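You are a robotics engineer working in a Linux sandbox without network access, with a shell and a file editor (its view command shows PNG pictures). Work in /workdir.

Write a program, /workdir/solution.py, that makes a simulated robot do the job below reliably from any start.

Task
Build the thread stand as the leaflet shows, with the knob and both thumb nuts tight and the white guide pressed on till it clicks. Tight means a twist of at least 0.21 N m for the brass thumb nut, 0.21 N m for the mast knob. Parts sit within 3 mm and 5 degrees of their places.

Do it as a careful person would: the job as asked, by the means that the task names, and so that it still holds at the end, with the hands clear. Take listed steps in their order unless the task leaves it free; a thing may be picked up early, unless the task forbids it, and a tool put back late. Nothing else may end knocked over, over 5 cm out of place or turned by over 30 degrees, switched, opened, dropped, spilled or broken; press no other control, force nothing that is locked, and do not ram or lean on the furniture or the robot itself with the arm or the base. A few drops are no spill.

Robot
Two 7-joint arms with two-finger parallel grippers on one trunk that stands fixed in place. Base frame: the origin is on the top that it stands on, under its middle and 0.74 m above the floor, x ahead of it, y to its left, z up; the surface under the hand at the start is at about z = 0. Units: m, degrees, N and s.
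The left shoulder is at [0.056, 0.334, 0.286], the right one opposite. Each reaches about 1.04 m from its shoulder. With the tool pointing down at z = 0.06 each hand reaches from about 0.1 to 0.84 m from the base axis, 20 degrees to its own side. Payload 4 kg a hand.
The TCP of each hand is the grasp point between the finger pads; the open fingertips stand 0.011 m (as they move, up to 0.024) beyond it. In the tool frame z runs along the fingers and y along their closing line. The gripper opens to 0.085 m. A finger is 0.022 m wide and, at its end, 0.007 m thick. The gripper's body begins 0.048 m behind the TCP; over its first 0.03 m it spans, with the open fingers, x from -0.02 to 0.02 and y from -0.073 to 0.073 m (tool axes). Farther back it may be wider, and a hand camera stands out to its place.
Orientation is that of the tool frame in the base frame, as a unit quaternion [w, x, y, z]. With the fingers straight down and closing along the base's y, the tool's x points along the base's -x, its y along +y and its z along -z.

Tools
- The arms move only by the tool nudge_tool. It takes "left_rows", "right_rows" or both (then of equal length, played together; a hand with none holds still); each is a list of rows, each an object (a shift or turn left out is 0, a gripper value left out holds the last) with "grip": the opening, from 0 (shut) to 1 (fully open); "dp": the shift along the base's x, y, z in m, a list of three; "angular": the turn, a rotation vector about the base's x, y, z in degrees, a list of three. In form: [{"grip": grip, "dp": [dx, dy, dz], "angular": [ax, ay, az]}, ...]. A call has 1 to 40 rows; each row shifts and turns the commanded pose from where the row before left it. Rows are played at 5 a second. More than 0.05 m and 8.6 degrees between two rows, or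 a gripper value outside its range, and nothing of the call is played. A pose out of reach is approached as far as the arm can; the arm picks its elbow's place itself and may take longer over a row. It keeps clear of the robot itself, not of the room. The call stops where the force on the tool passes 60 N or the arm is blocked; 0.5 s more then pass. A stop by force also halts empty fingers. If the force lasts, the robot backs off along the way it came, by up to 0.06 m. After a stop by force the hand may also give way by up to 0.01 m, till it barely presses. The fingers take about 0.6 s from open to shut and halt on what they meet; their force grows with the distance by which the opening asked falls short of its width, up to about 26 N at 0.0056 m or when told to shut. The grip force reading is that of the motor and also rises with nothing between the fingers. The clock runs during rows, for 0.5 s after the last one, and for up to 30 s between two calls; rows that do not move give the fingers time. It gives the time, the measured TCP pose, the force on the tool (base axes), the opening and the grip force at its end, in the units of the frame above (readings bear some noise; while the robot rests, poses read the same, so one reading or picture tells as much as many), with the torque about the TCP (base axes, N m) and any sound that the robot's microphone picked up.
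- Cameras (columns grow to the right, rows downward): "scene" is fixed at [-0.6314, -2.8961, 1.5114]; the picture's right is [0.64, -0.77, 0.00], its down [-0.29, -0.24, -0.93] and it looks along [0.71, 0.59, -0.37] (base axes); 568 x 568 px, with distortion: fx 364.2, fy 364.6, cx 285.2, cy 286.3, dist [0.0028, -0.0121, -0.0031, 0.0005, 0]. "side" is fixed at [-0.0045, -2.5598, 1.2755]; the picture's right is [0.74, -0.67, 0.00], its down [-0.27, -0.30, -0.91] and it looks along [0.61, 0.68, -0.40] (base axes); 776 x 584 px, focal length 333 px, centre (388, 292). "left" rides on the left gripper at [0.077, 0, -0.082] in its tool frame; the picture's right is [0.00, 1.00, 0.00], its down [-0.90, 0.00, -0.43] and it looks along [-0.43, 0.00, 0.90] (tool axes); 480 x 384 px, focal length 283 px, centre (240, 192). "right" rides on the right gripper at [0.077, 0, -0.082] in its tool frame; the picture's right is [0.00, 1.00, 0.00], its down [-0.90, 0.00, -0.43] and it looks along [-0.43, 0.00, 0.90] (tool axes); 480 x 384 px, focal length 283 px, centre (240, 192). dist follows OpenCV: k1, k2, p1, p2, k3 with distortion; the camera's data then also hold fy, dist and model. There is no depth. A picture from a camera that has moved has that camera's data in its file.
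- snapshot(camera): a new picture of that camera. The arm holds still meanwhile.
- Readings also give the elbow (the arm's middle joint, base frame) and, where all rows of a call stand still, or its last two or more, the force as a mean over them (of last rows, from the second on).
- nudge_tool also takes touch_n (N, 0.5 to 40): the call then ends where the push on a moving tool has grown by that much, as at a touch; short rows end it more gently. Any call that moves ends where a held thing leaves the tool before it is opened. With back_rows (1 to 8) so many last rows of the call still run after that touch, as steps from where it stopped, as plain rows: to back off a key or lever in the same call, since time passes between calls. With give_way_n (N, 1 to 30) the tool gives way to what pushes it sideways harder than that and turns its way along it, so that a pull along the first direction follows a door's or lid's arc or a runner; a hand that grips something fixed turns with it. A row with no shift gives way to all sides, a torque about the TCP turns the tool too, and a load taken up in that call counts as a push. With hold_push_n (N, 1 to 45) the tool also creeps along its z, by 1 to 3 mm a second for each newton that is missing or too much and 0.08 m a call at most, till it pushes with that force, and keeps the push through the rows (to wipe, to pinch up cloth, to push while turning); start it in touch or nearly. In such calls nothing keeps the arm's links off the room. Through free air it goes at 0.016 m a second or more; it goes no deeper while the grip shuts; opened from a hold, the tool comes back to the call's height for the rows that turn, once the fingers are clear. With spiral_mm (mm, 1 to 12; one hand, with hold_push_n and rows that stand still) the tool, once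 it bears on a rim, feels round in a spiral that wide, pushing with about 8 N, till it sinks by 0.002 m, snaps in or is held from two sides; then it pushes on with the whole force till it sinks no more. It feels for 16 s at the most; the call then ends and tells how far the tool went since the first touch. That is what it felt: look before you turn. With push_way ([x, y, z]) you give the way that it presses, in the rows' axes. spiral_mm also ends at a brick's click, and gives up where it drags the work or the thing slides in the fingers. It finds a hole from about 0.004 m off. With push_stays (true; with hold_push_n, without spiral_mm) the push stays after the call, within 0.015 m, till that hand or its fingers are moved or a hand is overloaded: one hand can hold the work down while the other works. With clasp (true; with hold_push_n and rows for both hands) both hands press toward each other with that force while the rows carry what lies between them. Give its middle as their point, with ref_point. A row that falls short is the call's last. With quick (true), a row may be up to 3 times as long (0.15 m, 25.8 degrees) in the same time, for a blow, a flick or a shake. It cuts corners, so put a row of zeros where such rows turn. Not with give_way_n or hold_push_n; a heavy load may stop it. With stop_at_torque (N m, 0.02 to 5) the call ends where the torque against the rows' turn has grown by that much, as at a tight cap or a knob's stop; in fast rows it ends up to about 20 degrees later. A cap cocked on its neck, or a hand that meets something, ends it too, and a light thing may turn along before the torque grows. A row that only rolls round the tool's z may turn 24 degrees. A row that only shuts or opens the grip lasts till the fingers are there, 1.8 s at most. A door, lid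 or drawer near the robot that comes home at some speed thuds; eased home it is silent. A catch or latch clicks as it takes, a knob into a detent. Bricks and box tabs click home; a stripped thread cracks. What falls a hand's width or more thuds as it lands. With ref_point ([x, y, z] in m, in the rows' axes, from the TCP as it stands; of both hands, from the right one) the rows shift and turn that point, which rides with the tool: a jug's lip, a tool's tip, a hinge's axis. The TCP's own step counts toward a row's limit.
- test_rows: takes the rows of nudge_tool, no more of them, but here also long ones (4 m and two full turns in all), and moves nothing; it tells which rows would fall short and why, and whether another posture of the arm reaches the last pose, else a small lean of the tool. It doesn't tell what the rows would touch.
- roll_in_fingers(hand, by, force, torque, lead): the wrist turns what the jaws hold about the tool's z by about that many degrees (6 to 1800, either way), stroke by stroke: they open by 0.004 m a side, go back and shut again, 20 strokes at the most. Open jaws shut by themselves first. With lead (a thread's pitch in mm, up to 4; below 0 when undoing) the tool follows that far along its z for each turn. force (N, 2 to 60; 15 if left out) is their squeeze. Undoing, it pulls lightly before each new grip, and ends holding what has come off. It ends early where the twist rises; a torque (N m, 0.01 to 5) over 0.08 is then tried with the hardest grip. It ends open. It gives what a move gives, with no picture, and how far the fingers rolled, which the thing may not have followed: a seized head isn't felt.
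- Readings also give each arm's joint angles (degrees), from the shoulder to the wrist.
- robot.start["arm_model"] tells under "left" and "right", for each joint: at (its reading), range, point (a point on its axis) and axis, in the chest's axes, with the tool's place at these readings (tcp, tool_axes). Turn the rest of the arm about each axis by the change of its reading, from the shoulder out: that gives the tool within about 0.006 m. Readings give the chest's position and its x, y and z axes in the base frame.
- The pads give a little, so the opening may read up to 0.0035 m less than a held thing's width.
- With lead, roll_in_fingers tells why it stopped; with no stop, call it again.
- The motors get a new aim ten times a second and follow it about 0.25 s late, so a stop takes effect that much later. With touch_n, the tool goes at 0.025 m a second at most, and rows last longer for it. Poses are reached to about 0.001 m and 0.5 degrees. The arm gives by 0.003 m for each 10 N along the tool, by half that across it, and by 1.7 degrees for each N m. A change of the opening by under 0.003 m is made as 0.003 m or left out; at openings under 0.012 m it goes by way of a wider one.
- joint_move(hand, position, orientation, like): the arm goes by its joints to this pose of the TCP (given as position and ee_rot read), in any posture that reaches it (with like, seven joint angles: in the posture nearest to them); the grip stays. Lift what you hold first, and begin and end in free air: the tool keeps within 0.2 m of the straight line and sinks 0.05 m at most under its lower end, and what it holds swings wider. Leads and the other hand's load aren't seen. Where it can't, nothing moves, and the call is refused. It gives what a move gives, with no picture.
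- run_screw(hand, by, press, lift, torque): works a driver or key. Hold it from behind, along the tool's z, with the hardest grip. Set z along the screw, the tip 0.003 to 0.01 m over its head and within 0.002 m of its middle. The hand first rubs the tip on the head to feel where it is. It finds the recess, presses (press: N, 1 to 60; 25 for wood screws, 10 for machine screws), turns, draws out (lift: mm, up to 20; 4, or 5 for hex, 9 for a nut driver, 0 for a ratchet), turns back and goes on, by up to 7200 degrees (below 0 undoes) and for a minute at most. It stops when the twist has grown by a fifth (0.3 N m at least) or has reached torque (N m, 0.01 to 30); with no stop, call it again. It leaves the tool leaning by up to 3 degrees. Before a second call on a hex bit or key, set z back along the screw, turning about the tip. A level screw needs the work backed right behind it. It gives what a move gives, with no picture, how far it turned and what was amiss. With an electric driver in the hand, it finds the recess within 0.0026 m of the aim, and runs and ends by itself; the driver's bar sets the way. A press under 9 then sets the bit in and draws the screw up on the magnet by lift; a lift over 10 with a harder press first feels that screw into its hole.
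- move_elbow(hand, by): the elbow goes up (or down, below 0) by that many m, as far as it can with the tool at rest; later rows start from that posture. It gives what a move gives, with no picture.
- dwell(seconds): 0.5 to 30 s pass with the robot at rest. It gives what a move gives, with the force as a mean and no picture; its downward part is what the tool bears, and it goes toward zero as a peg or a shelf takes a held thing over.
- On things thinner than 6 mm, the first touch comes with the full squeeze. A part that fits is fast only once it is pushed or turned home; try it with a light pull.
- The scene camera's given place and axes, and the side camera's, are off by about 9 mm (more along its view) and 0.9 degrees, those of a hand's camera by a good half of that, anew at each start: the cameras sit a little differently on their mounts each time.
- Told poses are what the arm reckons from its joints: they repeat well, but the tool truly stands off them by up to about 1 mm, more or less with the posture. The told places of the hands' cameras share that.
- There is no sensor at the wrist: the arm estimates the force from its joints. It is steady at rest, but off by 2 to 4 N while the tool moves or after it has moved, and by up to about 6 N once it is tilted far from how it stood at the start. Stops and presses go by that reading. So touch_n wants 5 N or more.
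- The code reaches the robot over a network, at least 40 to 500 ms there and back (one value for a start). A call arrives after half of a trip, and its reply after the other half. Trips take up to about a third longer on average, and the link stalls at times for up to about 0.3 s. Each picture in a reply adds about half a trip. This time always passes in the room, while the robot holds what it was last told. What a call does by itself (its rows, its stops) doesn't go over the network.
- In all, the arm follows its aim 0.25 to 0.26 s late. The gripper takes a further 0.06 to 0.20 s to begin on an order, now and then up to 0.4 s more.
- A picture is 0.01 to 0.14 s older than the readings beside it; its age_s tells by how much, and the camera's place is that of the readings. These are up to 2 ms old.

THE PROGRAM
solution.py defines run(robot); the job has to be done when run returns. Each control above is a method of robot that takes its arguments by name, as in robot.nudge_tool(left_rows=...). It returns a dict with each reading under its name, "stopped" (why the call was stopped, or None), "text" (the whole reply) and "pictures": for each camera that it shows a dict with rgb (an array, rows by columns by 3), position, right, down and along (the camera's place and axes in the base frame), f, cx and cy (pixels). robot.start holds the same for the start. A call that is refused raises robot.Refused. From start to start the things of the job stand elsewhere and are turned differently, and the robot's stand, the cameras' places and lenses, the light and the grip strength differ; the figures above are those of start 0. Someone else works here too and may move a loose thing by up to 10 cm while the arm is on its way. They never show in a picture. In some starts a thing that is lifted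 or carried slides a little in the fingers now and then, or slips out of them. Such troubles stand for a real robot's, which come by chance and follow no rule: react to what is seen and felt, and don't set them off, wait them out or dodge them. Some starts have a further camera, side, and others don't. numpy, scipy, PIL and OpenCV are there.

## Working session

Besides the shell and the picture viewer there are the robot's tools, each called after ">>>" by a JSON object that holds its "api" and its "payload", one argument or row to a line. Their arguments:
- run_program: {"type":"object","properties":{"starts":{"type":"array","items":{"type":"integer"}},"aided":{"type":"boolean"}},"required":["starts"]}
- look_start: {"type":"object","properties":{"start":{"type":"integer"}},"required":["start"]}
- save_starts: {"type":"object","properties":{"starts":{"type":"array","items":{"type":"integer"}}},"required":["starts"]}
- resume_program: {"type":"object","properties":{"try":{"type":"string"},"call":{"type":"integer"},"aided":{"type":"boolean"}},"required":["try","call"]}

Start 0 reads:
t: 0.0
left_position: [0.4643, 0.2833, 0.3528]
left_ee_rot: [0.001, -0.001, 1.0, -0.001]
left_force: [0.0, 0.0, 0.0]
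left_wrist_torque: [0.0, 0.0, 0.0]
left_gripper_width: 0.0851
left_finger_force: 0.1
left_joint angles: [-40.9, 37.2, -89.2, 81.7, 37.4, 96.0, 136.5]
left_elbow: [0.241, 0.5019, 0.6249]
right_position: [0.4571, -0.049, 0.2557]
right_ee_rot: [0.0, 0.0, 1.0, 0.0]
right_force: [0.0, 0.0, 0.0]
right_wrist_torque: [0.0, 0.0, 0.0]
right_gripper_width: 0.0851
right_finger_force: 0.0
right_joint angles: [22.4, 28.1, -20.4, 80.9, 9.9, 72.7, 136.5]
right_elbow: [0.244, -0.2611, 0.658]
chest position: [-0.0001, -0.0001, 0.2859]
chest axes: [[1.0, 0.0, 0.0], [0.0, 1.0, 0.0], [0.0, 0.0, 1.0]]
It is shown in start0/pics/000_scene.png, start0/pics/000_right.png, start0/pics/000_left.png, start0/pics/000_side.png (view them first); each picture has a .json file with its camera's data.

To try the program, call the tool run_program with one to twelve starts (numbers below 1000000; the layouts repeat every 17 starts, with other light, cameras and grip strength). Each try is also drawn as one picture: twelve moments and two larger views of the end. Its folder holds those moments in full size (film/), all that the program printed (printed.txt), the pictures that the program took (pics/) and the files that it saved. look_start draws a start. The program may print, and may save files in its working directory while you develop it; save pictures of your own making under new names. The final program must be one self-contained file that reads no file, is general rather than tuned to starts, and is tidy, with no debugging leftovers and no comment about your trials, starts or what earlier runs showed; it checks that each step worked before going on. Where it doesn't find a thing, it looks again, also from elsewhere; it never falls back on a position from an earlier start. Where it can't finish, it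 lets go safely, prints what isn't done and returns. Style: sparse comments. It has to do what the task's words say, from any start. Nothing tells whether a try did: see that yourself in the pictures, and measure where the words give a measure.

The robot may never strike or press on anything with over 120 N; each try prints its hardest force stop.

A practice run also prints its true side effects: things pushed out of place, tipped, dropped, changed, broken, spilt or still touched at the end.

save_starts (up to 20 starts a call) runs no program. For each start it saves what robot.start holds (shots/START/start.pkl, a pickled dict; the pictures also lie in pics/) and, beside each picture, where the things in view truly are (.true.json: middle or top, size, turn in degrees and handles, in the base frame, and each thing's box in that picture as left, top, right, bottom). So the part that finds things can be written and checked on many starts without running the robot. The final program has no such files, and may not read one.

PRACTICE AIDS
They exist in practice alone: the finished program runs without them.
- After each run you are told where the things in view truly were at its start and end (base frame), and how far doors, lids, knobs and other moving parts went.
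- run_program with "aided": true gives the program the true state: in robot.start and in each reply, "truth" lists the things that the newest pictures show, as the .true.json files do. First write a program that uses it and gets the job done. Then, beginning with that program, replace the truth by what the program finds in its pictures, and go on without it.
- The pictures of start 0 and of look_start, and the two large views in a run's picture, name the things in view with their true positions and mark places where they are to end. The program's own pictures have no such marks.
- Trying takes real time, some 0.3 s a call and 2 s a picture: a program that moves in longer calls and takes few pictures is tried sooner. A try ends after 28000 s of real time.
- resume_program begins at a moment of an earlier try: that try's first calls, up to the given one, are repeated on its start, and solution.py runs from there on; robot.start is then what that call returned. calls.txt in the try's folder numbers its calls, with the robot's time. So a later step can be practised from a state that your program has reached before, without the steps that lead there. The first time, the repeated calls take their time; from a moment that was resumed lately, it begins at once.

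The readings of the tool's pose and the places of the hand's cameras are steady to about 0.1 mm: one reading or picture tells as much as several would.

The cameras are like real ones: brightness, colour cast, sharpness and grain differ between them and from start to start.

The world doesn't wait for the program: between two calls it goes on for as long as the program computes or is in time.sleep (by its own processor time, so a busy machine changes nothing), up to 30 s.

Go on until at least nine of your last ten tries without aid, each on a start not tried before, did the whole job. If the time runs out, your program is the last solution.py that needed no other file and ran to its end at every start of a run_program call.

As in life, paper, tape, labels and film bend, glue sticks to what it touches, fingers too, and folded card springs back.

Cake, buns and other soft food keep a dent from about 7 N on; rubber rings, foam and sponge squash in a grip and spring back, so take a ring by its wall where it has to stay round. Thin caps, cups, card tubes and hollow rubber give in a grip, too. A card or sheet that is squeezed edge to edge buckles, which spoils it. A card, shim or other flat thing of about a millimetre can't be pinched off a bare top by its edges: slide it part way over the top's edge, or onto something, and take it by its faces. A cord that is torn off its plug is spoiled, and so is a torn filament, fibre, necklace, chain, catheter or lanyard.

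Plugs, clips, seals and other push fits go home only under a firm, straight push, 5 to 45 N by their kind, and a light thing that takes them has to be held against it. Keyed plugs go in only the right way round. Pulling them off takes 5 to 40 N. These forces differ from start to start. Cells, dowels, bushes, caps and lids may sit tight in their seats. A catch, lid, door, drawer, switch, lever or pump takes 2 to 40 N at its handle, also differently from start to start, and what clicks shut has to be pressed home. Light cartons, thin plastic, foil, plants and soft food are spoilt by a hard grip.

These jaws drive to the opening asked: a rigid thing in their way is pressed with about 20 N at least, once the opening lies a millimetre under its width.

```bash
cd /workdir; ls -laR . | head -50; for f in start0/pics/*.json; do echo $f; cat $f; echo; done; nproc; free -g; python3 -c "import cv2, scipy, numpy; print(cv2.__version__, scipy.__version__, numpy.__version__)"
```

```text
.:
total 16
drwxr-xr-x  4 agent agent 4096 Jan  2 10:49 .
drwxr-xr-x 22 root  root  4096 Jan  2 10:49 ..
drwxr-xr-x  2 agent agent 4096 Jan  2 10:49 pics
drwxr-xr-x  3 agent agent 4096 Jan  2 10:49 start0

./pics:
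total 8
drwxr-xr-x 2 agent agent 4096 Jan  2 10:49 .
drwxr-xr-x 4 agent agent 4096 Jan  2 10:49 ..

./start0:
total 12
drwxr-xr-x 3 agent agent 4096 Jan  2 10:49 .
drwxr-xr-x 4 agent agent 4096 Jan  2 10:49 ..
drwxr-xr-x 2 agent agent 4096 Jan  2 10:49 pics

./start0/pics:
total 1712
drwxr-xr-x 2 agent agent   4096 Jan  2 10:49 .
drwxr-xr-x 3 agent agent   4096 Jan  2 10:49 ..
-rw-r--r-- 1 agent agent    193 Jan  1  1970 000_left.json
-rw-r--r-- 1 agent agent 318921 Jan  1  1970 000_left.png
-rw-r--r-- 1 agent agent    196 Jan  1  1970 000_right.json
-rw-r--r-- 1 agent agent 297182 Jan  1  1970 000_right.png
-rw-r--r-- 1 agent agent    279 Jan  1  1970 000_scene.json
-rw-r--r-- 1 agent agent 441523 Jan  1  1970 000_scene.png
-rw-r--r-- 1 agent agent    197 Jan  1  1970 000_side.json
-rw-r--r-- 1 agent agent 664274 Jan  1  1970 000_side.png
start0/pics/000_left.json
{"position": [0.3854, 0.2835, 0.4335], "right": [0.0006, 1.0, -0.0011], "down": [0.9019, 0.0, 0.4321], "along": [0.4321, -0.0012, -0.9019], "f": 282.9, "cx": 240.0, "cy": 192.0, "age_s": 0.044}
start0/pics/000_right.json
{"position": [0.3811, -0.0501, 0.3373], "right": [0.0011, 1.0, 0.0001], "down": [0.9024, -0.001, 0.4309], "along": [0.4309, -0.0003, -0.9024], "f": 282.9, "cx": 240.0, "cy": 192.0, "age_s": 0.028}
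start0/pics/000_scene.json
{"position": [-0.6314, -2.8961, 1.5114], "right": [0.6375, -0.7704, 0.0], "down": [-0.2878, -0.2382, -0.9276], "along": [0.7147, 0.5913, -0.3736], "f": 364.2, "cx": 285.2, "cy": 286.3, "fy": 364.6, "dist": [0.0028, -0.0121, -0.0031, 0.0005, 0], "model": "radial", "age_s": 0.023}
start0/pics/000_side.json
{"position": [-0.0045, -2.5598, 1.2755], "right": [0.7437, -0.6685, 0.0], "down": [-0.2706, -0.301, -0.9144], "along": [0.6113, 0.68, -0.4047], "f": 333.3, "cx": 388.0, "cy": 292.0, "age_s": 0.035}
2
               total        used        free      shared  buff/cache   available
Mem:               3           0           3           0           0           3
Swap:              0           0           0
4.12.0 1.16.1 2.3.5
```

View /workdir/start0/pics/000_scene.png

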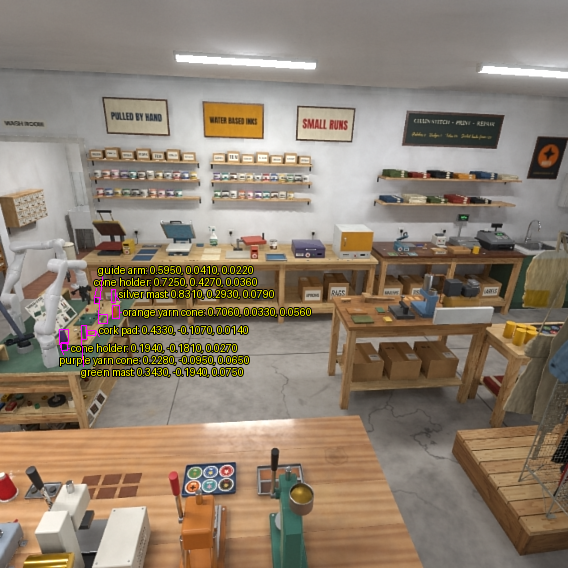

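View /workdir/start0/pics/000_right.png

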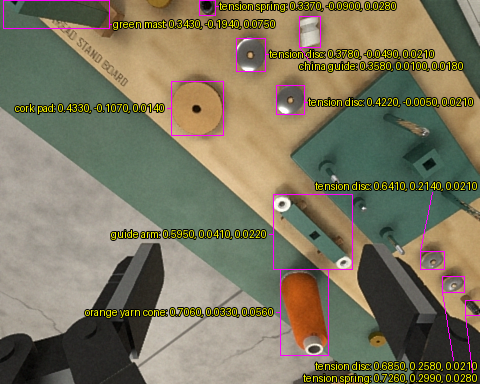

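View /workdir/start0/pics/000_left.png

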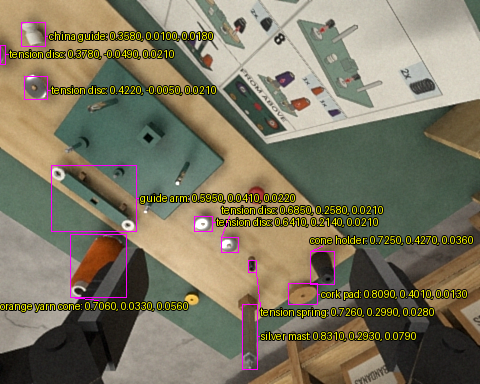

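View /workdir/start0/pics/000_side.png

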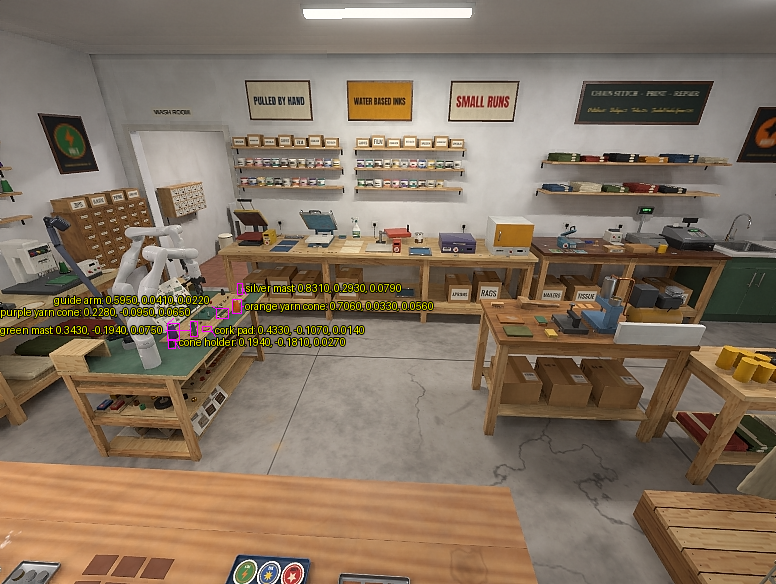

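>>> {"api": "save_starts", "payload": {
  "starts": [0,1,2,3,4,5,6,7,8,9,10,11,12,13,14,15,16]
}}

```text
shots/0: start.pkl, pics/000_scene.true.json, pics/000_right.true.json, pics/000_left.true.json, pics/000_side.true.json
shots/1: start.pkl, pics/000_scene.true.json, pics/000_right.true.json, pics/000_left.true.json, pics/000_side.true.json
shots/2: start.pkl, pics/000_scene.true.json, pics/000_right.true.json, pics/000_left.true.json, pics/000_side.true.json
shots/3: start.pkl, pics/000_scene.true.json, pics/000_right.true.json, pics/000_left.true.json, pics/000_side.true.json
start 4: the simulator could not run this start; take another
shots/5: start.pkl, pics/000_scene.true.json, pics/000_right.true.json, pics/000_left.true.json, pics/000_side.true.json
shots/6: start.pkl, pics/000_scene.true.json, pics/000_right.true.json, pics/000_left.true.json, pics/000_side.true.json
start 7: the simulator could not run this start; take another
shots/8: start.pkl, pics/000_scene.true.json, pics/000_right.true.json, pics/000_left.true.json, pics/000_side.true.json
shots/9: start.pkl, pics/000_scene.true.json, pics/000_right.true.json, pics/000_left.true.json, pics/000_side.true.json
shots/10: start.pkl, pics/000_scene.true.json, pics/000_right.true.json, pics/000_left.true.json, pics/000_side.true.json
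shots/11: start.pkl, pics/000_scene.true.json, pics/000_right.true.json, pics/000_left.true.json, pics/000_side.true.json
shots/12: start.pkl, pics/000_scene.true.json, pics/000_right.true.json, pics/000_left.true.json, pics/000_side.true.json
shots/13: start.pkl, pics/000_scene.true.json, pics/000_right.true.json, pics/000_left.true.json, pics/000_side.true.json
start 14: the simulator could not run this start; take another
shots/15: start.pkl, pics/000_scene.true.json, pics/000_right.true.json, pics/000_left.true.json, pics/000_side.true.json
shots/16: start.pkl, pics/000_scene.true.json, pics/000_right.true.json, pics/000_left.true.json, pics/000_side.true.json
```

```bash
cd /workdir; ls shots/0 shots/0/pics; for f in shots/0/pics/*.true.json; do echo $f; cat $f; echo; done; python3 -c "
import pickle
d=pickle.load(open('shots/0/start.pkl','rb'))
for k,v in d.items():
    if k=='pictures':
        for c,p in v.items(): print(c,{a:(b if a!='rgb' else b.shape) for a,b in p.items()})
    else: print(k,v)
"
```

```text
shots/0:
pics
start.pkl

shots/0/pics:
000_left.json
000_left.png
000_left.true.json
000_right.json
000_right.png
000_right.true.json
000_scene.json
000_scene.png
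000_scene.true.json
000_side.json
000_side.png
000_side.true.json
shots/0/pics/000_left.true.json
{"time_s": 0.0, "things": [{"name": "cone holder", "centre": [0.194, -0.181, 0.027], "size": [0.037, 0.035, 0.054], "yaw": -156.0, "tilt": 0, "foot_top_z": [0.0, 0.054]}, {"name": "cork pad", "centre": [0.433, -0.107, 0.014], "size": [0.058, 0.058, 0.01], "yaw": 45.0, "tilt": 0, "foot_top_z": [0.009, 0.019]}, {"name": "tension disc", "centre": [0.422, -0.005, 0.021], "size": [0.03, 0.029, 0.004], "yaw": 45.0, "tilt": 0, "foot_top_z": [0.019, 0.024], "box": [24, 76, 47, 99]}, {"name": "tension disc", "centre": [0.378, -0.049, 0.021], "size": [0.03, 0.029, 0.004], "yaw": 45.0, "tilt": 0, "foot_top_z": [0.019, 0.024], "box": [0, 45, 5, 64]}, {"name": "purple yarn cone", "centre": [0.228, -0.095, 0.065], "size": [0.058, 0.058, 0.112], "yaw": -38.0, "tilt": 0, "foot_top_z": [0.009, 0.121]}, {"name": "tension spring", "centre": [0.337, -0.09, 0.028], "size": [0.014, 0.014, 0.018], "yaw": 45.0, "tilt": 0, "foot_top_z": [0.019, 0.037]}, {"name": "cork pad", "centre": [0.809, 0.401, 0.013], "size": [0.058, 0.058, 0.01], "yaw": 61.0, "tilt": 17, "foot_top_z": [-0.002, 0.028], "box": [288, 283, 317, 304]}, {"name": "tension disc", "centre": [0.641, 0.214, 0.021], "size": [0.03, 0.029, 0.004], "yaw": 45.0, "tilt": 0, "foot_top_z": [0.019, 0.024], "box": [194, 216, 212, 231]}, {"name": "cone holder", "centre": [0.725, 0.427, 0.036], "size": [0.037, 0.035, 0.054], "yaw": -26.0, "tilt": 0, "foot_top_z": [0.009, 0.063], "box": [310, 251, 334, 284]}, {"name": "tension disc", "centre": [0.685, 0.258, 0.021], "size": [0.03, 0.029, 0.004], "yaw": 45.0, "tilt": 0, "foot_top_z": [0.019, 0.024], "box": [221, 237, 238, 252]}, {"name": "tension spring", "centre": [0.726, 0.299, 0.028], "size": [0.014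, 0.014, 0.018], "yaw": 45.0, "tilt": 0, "foot_top_z": [0.019, 0.037], "box": [248, 260, 256, 272]}, {"name": "green mast", "centre": [0.343, -0.194, 0.075], "size": [0.018, 0.018, 0.13], "yaw": 45.0, "tilt": 0, "foot_top_z": [0.01, 0.14]}, {"name": "orange yarn cone", "centre": [0.706, 0.033, 0.056], "size": [0.058, 0.058, 0.112], "yaw": -78.0, "tilt": 0, "foot_top_z": [0.0, 0.112], "box": [70, 234, 126, 297]}, {"name": "silver mast", "centre": [0.831, 0.293, 0.079], "size": [0.018, 0.018, 0.138], "yaw": 45.0, "tilt": 0, "foot_top_z": [0.01, 0.148], "box": [242, 304, 257, 369]}, {"name": "guide arm", "centre": [0.595, 0.041, 0.022], "size": [0.154, 0.022, 0.01], "yaw": 45.0, "tilt": 0, "foot_top_z": [0.017, 0.027], "box": [51, 165, 136, 231]}, {"name": "china guide", "centre": [0.358, 0.01, 0.018], "size": [0.018, 0.018, 0.024], "yaw": 122.0, "tilt": 90, "foot_top_z": [0.009, 0.027], "box": [21, 22, 45, 46]}]}
shots/0/pics/000_right.true.json
{"time_s": 0.0, "things": [{"name": "cone holder", "centre": [0.194, -0.181, 0.027], "size": [0.037, 0.035, 0.054], "yaw": -156.0, "tilt": 0, "foot_top_z": [0.0, 0.054]}, {"name": "cork pad", "centre": [0.433, -0.107, 0.014], "size": [0.058, 0.058, 0.01], "yaw": 45.0, "tilt": 0, "foot_top_z": [0.009, 0.019], "box": [171, 81, 223, 135]}, {"name": "tension disc", "centre": [0.422, -0.005, 0.021], "size": [0.03, 0.029, 0.004], "yaw": 45.0, "tilt": 0, "foot_top_z": [0.019, 0.024], "box": [276, 85, 304, 114]}, {"name": "tension disc", "centre": [0.378, -0.049, 0.021], "size": [0.03, 0.029, 0.004], "yaw": 45.0, "tilt": 0, "foot_top_z": [0.019, 0.024], "box": [236, 38, 265, 71]}, {"name": "purple yarn cone", "centre": [0.228, -0.095, 0.065], "size": [0.058, 0.058, 0.112], "yaw": -38.0, "tilt": 0, "foot_top_z": [0.009, 0.121]}, {"name": "tension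 spring", "centre": [0.337, -0.09, 0.028], "size": [0.014, 0.014, 0.018], "yaw": 45.0, "tilt": 0, "foot_top_z": [0.019, 0.037], "box": [199, 0, 215, 15]}, {"name": "cork pad", "centre": [0.809, 0.401, 0.013], "size": [0.058, 0.058, 0.01], "yaw": 61.0, "tilt": 17, "foot_top_z": [-0.002, 0.028]}, {"name": "tension disc", "centre": [0.641, 0.214, 0.021], "size": [0.03, 0.029, 0.004], "yaw": 45.0, "tilt": 0, "foot_top_z": [0.019, 0.024], "box": [420, 251, 444, 269]}, {"name": "cone holder", "centre": [0.725, 0.427, 0.036], "size": [0.037, 0.035, 0.054], "yaw": -26.0, "tilt": 0, "foot_top_z": [0.009, 0.063]}, {"name": "tension disc", "centre": [0.685, 0.258, 0.021], "size": [0.03, 0.029, 0.004], "yaw": 45.0, "tilt": 0, "foot_top_z": [0.019, 0.024], "box": [442, 276, 464, 292]}, {"name": "tension spring", "centre": [0.726, 0.299, 0.028], "size": [0.014, 0.014, 0.018], "yaw": 45.0, "tilt": 0, "foot_top_z": [0.019, 0.037], "box": [465, 300, 480, 315]}, {"name": "green mast", "centre": [0.343, -0.194, 0.075], "size": [0.018, 0.018, 0.13], "yaw": 45.0, "tilt": 0, "foot_top_z": [0.01, 0.14], "box": [3, 0, 109, 28]}, {"name": "orange yarn cone", "centre": [0.706, 0.033, 0.056], "size": [0.058, 0.058, 0.112], "yaw": -78.0, "tilt": 0, "foot_top_z": [0.0, 0.112], "box": [280, 269, 328, 355]}, {"name": "silver mast", "centre": [0.831, 0.293, 0.079], "size": [0.018, 0.018, 0.138], "yaw": 45.0, "tilt": 0, "foot_top_z": [0.01, 0.148]}, {"name": "guide arm", "centre": [0.595, 0.041, 0.022], "size": [0.154, 0.022, 0.01], "yaw": 45.0, "tilt": 0, "foot_top_z": [0.017, 0.027], "box": [273, 194, 352, 269]}, {"name": "china guide", "centre": [0.358, 0.01, 0.018], "size": [0.018, 0.018, 0.024], "yaw": 122.0, "tilt": 90, "foot_top_z": [0.009, 0.027], "box": [299, 16, 320, 47]}]}
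shots/0/pics/000_scene.true.json
{"time_s": 0.0, "things": [{"name": "cone holder", "centre": [0.194, -0.181, 0.027], "size": [0.037, 0.035, 0.054], "yaw": -156.0, "tilt": 0, "foot_top_z": [0.0, 0.054], "box": [61, 342, 67, 350]}, {"name": "cork pad", "centre": [0.433, -0.107, 0.014], "size": [0.058, 0.058, 0.01], "yaw": 45.0, "tilt": 0, "foot_top_z": [0.009, 0.019], "box": [87, 330, 95, 335]}, {"name": "tension disc", "centre": [0.422, -0.005, 0.021], "size": [0.03, 0.029, 0.004], "yaw": 45.0, "tilt": 0, "foot_top_z": [0.019, 0.024]}, {"name": "tension disc", "centre": [0.378, -0.049, 0.021], "size": [0.03, 0.029, 0.004], "yaw": 45.0, "tilt": 0, "foot_top_z": [0.019, 0.024]}, {"name": "purple yarn cone", "centre": [0.228, -0.095, 0.065], "size": [0.058, 0.058, 0.112], "yaw": -38.0, "tilt": 0, "foot_top_z": [0.009, 0.121], "box": [59, 329, 68, 343]}, {"name": "tension spring", "centre": [0.337, -0.09, 0.028], "size": [0.014, 0.014, 0.018], "yaw": 45.0, "tilt": 0, "foot_top_z": [0.019, 0.037]}, {"name": "cork pad", "centre": [0.809, 0.401, 0.013], "size": [0.058, 0.058, 0.01], "yaw": 61.0, "tilt": 17, "foot_top_z": [-0.002, 0.028]}, {"name": "tension disc", "centre": [0.641, 0.214, 0.021], "size": [0.03, 0.029, 0.004], "yaw": 45.0, "tilt": 0, "foot_top_z": [0.019, 0.024]}, {"name": "cone holder", "centre": [0.725, 0.427, 0.036], "size": [0.037, 0.035, 0.054], "yaw": -26.0, "tilt": 0, "foot_top_z": [0.009, 0.063], "box": [94, 297, 99, 303]}, {"name": "tension disc", "centre": [0.685, 0.258, 0.021], "size": [0.03, 0.029, 0.004], "yaw": 45.0, "tilt": 0, "foot_top_z": [0.019, 0.024]}, {"name": "tension spring", "centre": [0.726, 0.299, 0.028], "size": [0.014, 0.014, 0.018], "yaw": 45.0, "tilt": 0, "foot_top_z": [0.019, 0.037]}, {"name": "green mast", "centre": [0.343, -0.194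, 0.075], "size": [0.018, 0.018, 0.13], "yaw": 45.0, "tilt": 0, "foot_top_z": [0.01, 0.14], "box": [81, 325, 86, 339]}, {"name": "orange yarn cone", "centre": [0.706, 0.033, 0.056], "size": [0.058, 0.058, 0.112], "yaw": -78.0, "tilt": 0, "foot_top_z": [0.0, 0.112], "box": [112, 305, 119, 318]}, {"name": "silver mast", "centre": [0.831, 0.293, 0.079], "size": [0.018, 0.018, 0.138], "yaw": 45.0, "tilt": 0, "foot_top_z": [0.01, 0.148], "box": [111, 289, 115, 302]}, {"name": "guide arm", "centre": [0.595, 0.041, 0.022], "size": [0.154, 0.022, 0.01], "yaw": 45.0, "tilt": 0, "foot_top_z": [0.017, 0.027], "box": [98, 314, 107, 323]}, {"name": "china guide", "centre": [0.358, 0.01, 0.018], "size": [0.018, 0.018, 0.024], "yaw": 122.0, "tilt": 90, "foot_top_z": [0.009, 0.027]}]}
shots/0/pics/000_side.true.json
{"time_s": 0.0, "things": [{"name": "cone holder", "centre": [0.194, -0.181, 0.027], "size": [0.037, 0.035, 0.054], "yaw": -156.0, "tilt": 0, "foot_top_z": [0.0, 0.054], "box": [168, 339, 175, 348]}, {"name": "cork pad", "centre": [0.433, -0.107, 0.014], "size": [0.058, 0.058, 0.01], "yaw": 45.0, "tilt": 0, "foot_top_z": [0.009, 0.019], "box": [202, 326, 211, 331]}, {"name": "tension disc", "centre": [0.422, -0.005, 0.021], "size": [0.03, 0.029, 0.004], "yaw": 45.0, "tilt": 0, "foot_top_z": [0.019, 0.024]}, {"name": "tension disc", "centre": [0.378, -0.049, 0.021], "size": [0.03, 0.029, 0.004], "yaw": 45.0, "tilt": 0, "foot_top_z": [0.019, 0.024]}, {"name": "purple yarn cone", "centre": [0.228, -0.095, 0.065], "size": [0.058, 0.058, 0.112], "yaw": -38.0, "tilt": 0, "foot_top_z": [0.009, 0.121], "box": [167, 323, 179, 340]}, {"name": "tension spring", "centre": [0.337, -0.09, 0.028], "size": [0.014, 0.014, 0.018], "yaw": 45.0, "tilt": 0, "foot_top_z": [0.019, 0.037]}, {"name":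 "cork pad", "centre": [0.809, 0.401, 0.013], "size": [0.058, 0.058, 0.01], "yaw": 61.0, "tilt": 17, "foot_top_z": [-0.002, 0.028]}, {"name": "tension disc", "centre": [0.641, 0.214, 0.021], "size": [0.03, 0.029, 0.004], "yaw": 45.0, "tilt": 0, "foot_top_z": [0.019, 0.024]}, {"name": "cone holder", "centre": [0.725, 0.427, 0.036], "size": [0.037, 0.035, 0.054], "yaw": -26.0, "tilt": 0, "foot_top_z": [0.009, 0.063]}, {"name": "tension disc", "centre": [0.685, 0.258, 0.021], "size": [0.03, 0.029, 0.004], "yaw": 45.0, "tilt": 0, "foot_top_z": [0.019, 0.024]}, {"name": "tension spring", "centre": [0.726, 0.299, 0.028], "size": [0.014, 0.014, 0.018], "yaw": 45.0, "tilt": 0, "foot_top_z": [0.019, 0.037]}, {"name": "green mast", "centre": [0.343, -0.194, 0.075], "size": [0.018, 0.018, 0.13], "yaw": 45.0, "tilt": 0, "foot_top_z": [0.01, 0.14], "box": [190, 321, 197, 336]}, {"name": "orange yarn cone", "centre": [0.706, 0.033, 0.056], "size": [0.058, 0.058, 0.112], "yaw": -78.0, "tilt": 0, "foot_top_z": [0.0, 0.112], "box": [232, 299, 241, 313]}, {"name": "silver mast", "centre": [0.831, 0.293, 0.079], "size": [0.018, 0.018, 0.138], "yaw": 45.0, "tilt": 0, "foot_top_z": [0.01, 0.148], "box": [237, 283, 242, 294]}, {"name": "guide arm", "centre": [0.595, 0.041, 0.022], "size": [0.154, 0.022, 0.01], "yaw": 45.0, "tilt": 0, "foot_top_z": [0.017, 0.027], "box": [216, 308, 228, 318]}, {"name": "china guide", "centre": [0.358, 0.01, 0.018], "size": [0.018, 0.018, 0.024], "yaw": 122.0, "tilt": 90, "foot_top_z": [0.009, 0.027]}]}
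stopped None
text t: 0.0
left_position: [0.4643, 0.2833, 0.3528]
left_ee_rot: [0.001, -0.001, 1.0, -0.001]
left_force: [0.0, 0.0, 0.0]
left_wrist_torque: [0.0, 0.0, 0.0]
left_gripper_width: 0.0851
left_finger_force: 0.1
left_joint angles: [-40.9, 37.2, -89.2, 81.7, 37.4, 96.0, 136.5]
left_elbow: [0.241, 0.5019, 0.6249]
right_position: [0.4571, -0.049, 0.2557]
right_ee_rot: [0.0, 0.0, 1.0, 0.0]
right_force: [0.0, 0.0, 0.0]
right_wrist_torque: [0.0, 0.0, 0.0]
right_gripper_width: 0.0851
right_finger_force: 0.0
right_joint angles: [22.4, 28.1, -20.4, 80.9, 9.9, 72.7, 136.5]
right_elbow: [0.244, -0.2611, 0.658]
chest position: [-0.0001, -0.0001, 0.2859]
chest axes: [[1.0, 0.0, 0.0], [0.0, 1.0, 0.0], [0.0, 0.0, 1.0]]
t 0.0
left_position [0.4643, 0.2833, 0.3528]
left_ee_rot [0.001, -0.001, 1.0, -0.001]
left_force [0.0, 0.0, 0.0]
left_wrist_torque [0.0, 0.0, 0.0]
left_gripper_width 0.0851
left_finger_force 0.1
left_joint angles [-40.9, 37.2, -89.2, 81.7, 37.4, 96.0, 136.5]
left_elbow [0.241, 0.5019, 0.6249]
right_position [0.4571, -0.049, 0.2557]
right_ee_rot [0.0, 0.0, 1.0, 0.0]
right_force [0.0, 0.0, 0.0]
right_wrist_torque [0.0, 0.0, 0.0]
right_gripper_width 0.0851
right_finger_force 0.0
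right_joint angles [22.4, 28.1, -20.4, 80.9, 9.9, 72.7, 136.5]
right_elbow [0.244, -0.2611, 0.658]
chest position [-0.0001, -0.0001, 0.2859]
chest axes [[1.0, 0.0, 0.0], [0.0, 1.0, 0.0], [0.0, 0.0, 1.0]]
scene {'position': array([-0.6314, -2.8961,  1.5114]), 'right': array([ 0.6375, -0.7704,  0.    ]), 'down': array([-0.2878, -0.2382, -0.9276]), 'along': array([ 0.7147,  0.5913, -0.3736]), 'f': 364.2, 'cx': 285.2, 'cy': 286.3, 'fy': 364.6, 'dist': array([ 0.0028, -0.0121, -0.0031,  0.0005,  0.    ]), 'model': 'radial', 'age_s': 0.023, 'rgb': (568, 568, 3)}
right {'position': array([ 0.3811, -0.0501,  0.3373]), 'right': array([1.1e-03, 1.0e+00, 1.0e-04]), 'down': array([ 0.9024, -0.001 ,  0.4309]), 'along': array([ 4.309e-01, -3.000e-04, -9.024e-01]), 'f': 282.9, 'cx': 240.0, 'cy': 192.0, 'age_s': 0.028, 'rgb': (384, 480, 3)}
left {'position': array([0.3854, 0.2835, 0.4335]), 'right': array([ 6.0e-04,  1.0e+00, -1.1e-03]), 'down': array([0.9019, 0.    , 0.4321]), 'along': array([ 0.4321, -0.0012, -0.9019]), 'f': 282.9, 'cx': 240.0, 'cy': 192.0, 'age_s': 0.044, 'rgb': (384, 480, 3)}
side {'position': array([-0.0045, -2.5598,  1.2755]), 'right': array([ 0.7437, -0.6685,  0.    ]), 'down': array([-0.2706, -0.301 , -0.9144]), 'along': array([ 0.6113,  0.68  , -0.4047]), 'f': 333.3, 'cx': 388.0, 'cy': 292.0, 'age_s': 0.035, 'rgb': (584, 776, 3)}
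arm_model {'left': {'at': [-40.9, 37.17, -89.17, 81.68, 37.43, 96.02, 136.55], 'range': [[-175.0, 175.0], [-126.0, 126.0], [-175.0, 175.0], [2.0, 145.0], [-175.0, 175.0], [-117.0, 117.0], [-175.0, 175.0]], 'point': [[0.06, 0.33, -0.1283], [0.0565, 0.3341, 0.0], [0.1484, 0.4221, 0.1677], [0.2407, 0.5019, 0.3392], [0.3875, 0.3562, 0.3652], [0.4639, 0.2837, 0.3765], [0.464, 0.2834, 0.2091]], 'axis': [[0.0, 0.0, -1.0], [-0.6548, 0.7558, 0.0], [0.4567, 0.3956, 0.7968], [0.5927, 0.5326, -0.6042], [0.7225, -0.6831, 0.1066], [0.687, 0.7267, 0.0003], [0.0014, -0.001, -1.0]], 'slides': [False, False, False, False, False, False, False], 'tcp': [0.4642, 0.2832, 0.067], 'tool_axes': [[-1.0, -0.0011, -0.0014], [-0.0011, 1.0, -0.001], [0.0014, -0.001, -1.0]]}, 'right': {'at': [22.36, 28.15, -20.43, 80.95, 9.93, 72.67, 136.5], 'range': [[-175.0, 175.0], [-126.0, 126.0], [-175.0, 175.0], [2.0, 145.0], [-175.0, 175.0], [-117.0, 117.0], [-175.0, 175.0]], 'point': [[0.06, -0.33, -0.1283], [0.062, -0.335, 0.0], [0.1562, -0.3031, 0.1855], [0.2439, -0.2606, 0.3721], [0.3841, -0.1188, 0.3111], [0.4573, -0.049, 0.2795], [0.4572, -0.0489, 0.1121]], 'axis': [[0.0, 0.0, 1.0], [-0.3804, 0.9248, 0.0], [-0.4363, -0.1794, -0.8817], [-0.6411, 0.7496, 0.1646], [-0.6922, -0.6574, 0.2979], [-0.6887, 0.7251, -0.0001], [0.0, 0.0001, 1.0]], 'slides': [False, False, False, False, False, False, False], 'tcp': [0.4572, -0.0489, -0.03], 'tool_axes': [[-1.0, -0.0004, 0.0], [-0.0004, 1.0, -0.0001], [0.0, -0.0001, -1.0]]}}
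```

```bash
cd /workdir; cat > mont.py <<'E'
import pickle,sys,numpy as np,cv2
from PIL import Image
S=[0,1,2,3,5,6,8,9,10,11,12,13,15,16]
for gi,g in enumerate([S[:4],S[4:8],S[8:12],S[12:]]):
    rows=[]
    for s in g:
        d=pickle.load(open(f'shots/{s}/start.pkl','rb'))
        print(s,d['left_position'],d['left_ee_rot'],d['right_position'],d['right_ee_rot'],d['chest position'],list(d['pictures']),[ (d['pictures'][c]['rgb'].shape,d['pictures'][c]['f']) for c in('left','right')])
        ims=[cv2.resize(d['pictures'][c]['rgb'],(480,384)).copy() for c in('right','left')]
        cv2.putText(ims[0],str(s),(5,25),0,1,(255,0,0),2)
        rows.append(np.hstack(ims))
    while len(rows)<4: rows.append(rows[0]*0)
    Image.fromarray(np.vstack([np.hstack(rows[:2]),np.hstack(rows[2:])])).save(f'm{gi}.png')
E
python3 mont.py
```

```text
0 [0.4643, 0.2833, 0.3528] [0.001, -0.001, 1.0, -0.001] [0.4571, -0.049, 0.2557] [0.0, 0.0, 1.0, 0.0] [-0.0001, -0.0001, 0.2859] ['scene', 'right', 'left', 'side'] [((384, 480, 3), 282.9), ((384, 480, 3), 282.9)]
1 [0.4399, 0.3189, 0.2856] [0.0, 0.0, 1.0, 0.0] [0.3753, -0.0239, 0.3147] [0.0, 0.0, 1.0, 0.0] [0.0, 0.0, 0.2857] ['scene', 'right', 'left', 'side'] [((384, 480, 3), 282.9), ((384, 480, 3), 282.9)]
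2 [0.4585, 0.3893, 0.2642] [-0.001, 0.0, 1.0, 0.001] [0.3755, -0.0223, 0.2911] [0.0, 0.0, 1.0, 0.0] [-0.0001, 0.0, 0.2858] ['scene', 'right', 'left', 'side'] [((384, 480, 3), 282.9), ((384, 480, 3), 282.9)]
3 [0.2653, 0.6015, 0.3496] [0.0, 0.0, 1.0, 0.0] [0.4394, -0.1349, 0.2746] [0.0, 0.0, 1.0, 0.0] [-0.0, 0.0001, 0.2859] ['scene', 'right', 'left', 'side'] [((384, 480, 3), 282.9), ((384, 480, 3), 282.9)]
5 [0.4153, 0.1978, 0.3328] [0.001, -0.002, 1.0, 0.0] [0.4984, -0.3356, 0.2438] [-0.001, -0.003, 1.0, -0.001] [0.0, -0.0, 0.2857] ['scene', 'right', 'left', 'side'] [((384, 480, 3), 282.9), ((384, 480, 3), 282.9)]
6 [0.4512, 0.3035, 0.3088] [0.001, 0.0, 1.0, 0.0] [0.3717, -0.0622, 0.3091] [0.001, 0.001, 1.0, 0.0] [0.0001, 0.0001, 0.2858] ['scene', 'right', 'left', 'side'] [((384, 480, 3), 282.9), ((384, 480, 3), 282.9)]
8 [0.4737, 0.4291, 0.3595] [-0.001, -0.001, 1.0, 0.0] [0.3752, -0.0318, 0.3367] [-0.001, 0.001, 1.0, 0.0] [-0.0001, -0.0001, 0.2858] ['scene', 'right', 'left', 'side'] [((384, 480, 3), 282.9), ((384, 480, 3), 282.9)]
9 [0.4682, 0.4641, 0.2586] [0.0, 0.0, 1.0, 0.0] [0.499, -0.3353, 0.2589] [0.001, 0.0, 1.0, 0.0] [-0.0, 0.0, 0.2857] ['scene', 'right', 'left', 'side'] [((384, 480, 3), 282.9), ((384, 480, 3), 282.9)]
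10 [0.4579, 0.2923, 0.3054] [0.0, 0.0, 1.0, 0.0] [0.4299, -0.1624, 0.2677] [0.0, 0.0, 1.0, 0.0] [0.0001, -0.0001, 0.2857] ['scene', 'right', 'left', 'side'] [((384, 480, 3), 282.9), ((384, 480, 3), 282.9)]
11 [0.4976, 0.3653, 0.2796] [0.0, 0.001, 1.0, 0.001] [0.4405, -0.1328, 0.2874] [0.0, 0.0, 1.0, -0.001] [0.0, -0.0001, 0.2859] ['scene', 'right', 'left', 'side'] [((384, 480, 3), 282.9), ((384, 480, 3), 282.9)]
12 [0.4028, 0.4883, 0.2917] [0.0, 0.0, 1.0, 0.0] [0.499, -0.335, 0.2444] [0.001, 0.0, 1.0, 0.0] [0.0, -0.0, 0.2859] ['scene', 'right', 'left', 'side'] [((384, 480, 3), 282.9), ((384, 480, 3), 282.9)]
13 [0.4134, 0.4713, 0.3163] [0.0, 0.0, 1.0, 0.001] [0.499, -0.3355, 0.2442] [0.0, 0.0, 1.0, 0.0] [0.0, -0.0001, 0.2858] ['scene', 'right', 'left', 'side'] [((384, 480, 3), 282.9), ((384, 480, 3), 282.9)]
15 [0.3892, 0.2456, 0.3051] [0.001, -0.001, 1.0, 0.0] [0.4477, -0.1076, 0.3036] [0.0, 0.002, 1.0, 0.0] [-0.0002, 0.0001, 0.2857] ['scene', 'right', 'left', 'side'] [((384, 480, 3), 282.9), ((384, 480, 3), 282.9)]
16 [0.4597, 0.3982, 0.2656] [0.0, 0.0, 1.0, -0.001] [0.4981, -0.3352, 0.2658] [0.0, -0.001, 1.0, 0.001] [0.0, -0.0, 0.2859] ['scene', 'right', 'left', 'side'] [((384, 480, 3), 282.9), ((384, 480, 3), 282.9)]
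```

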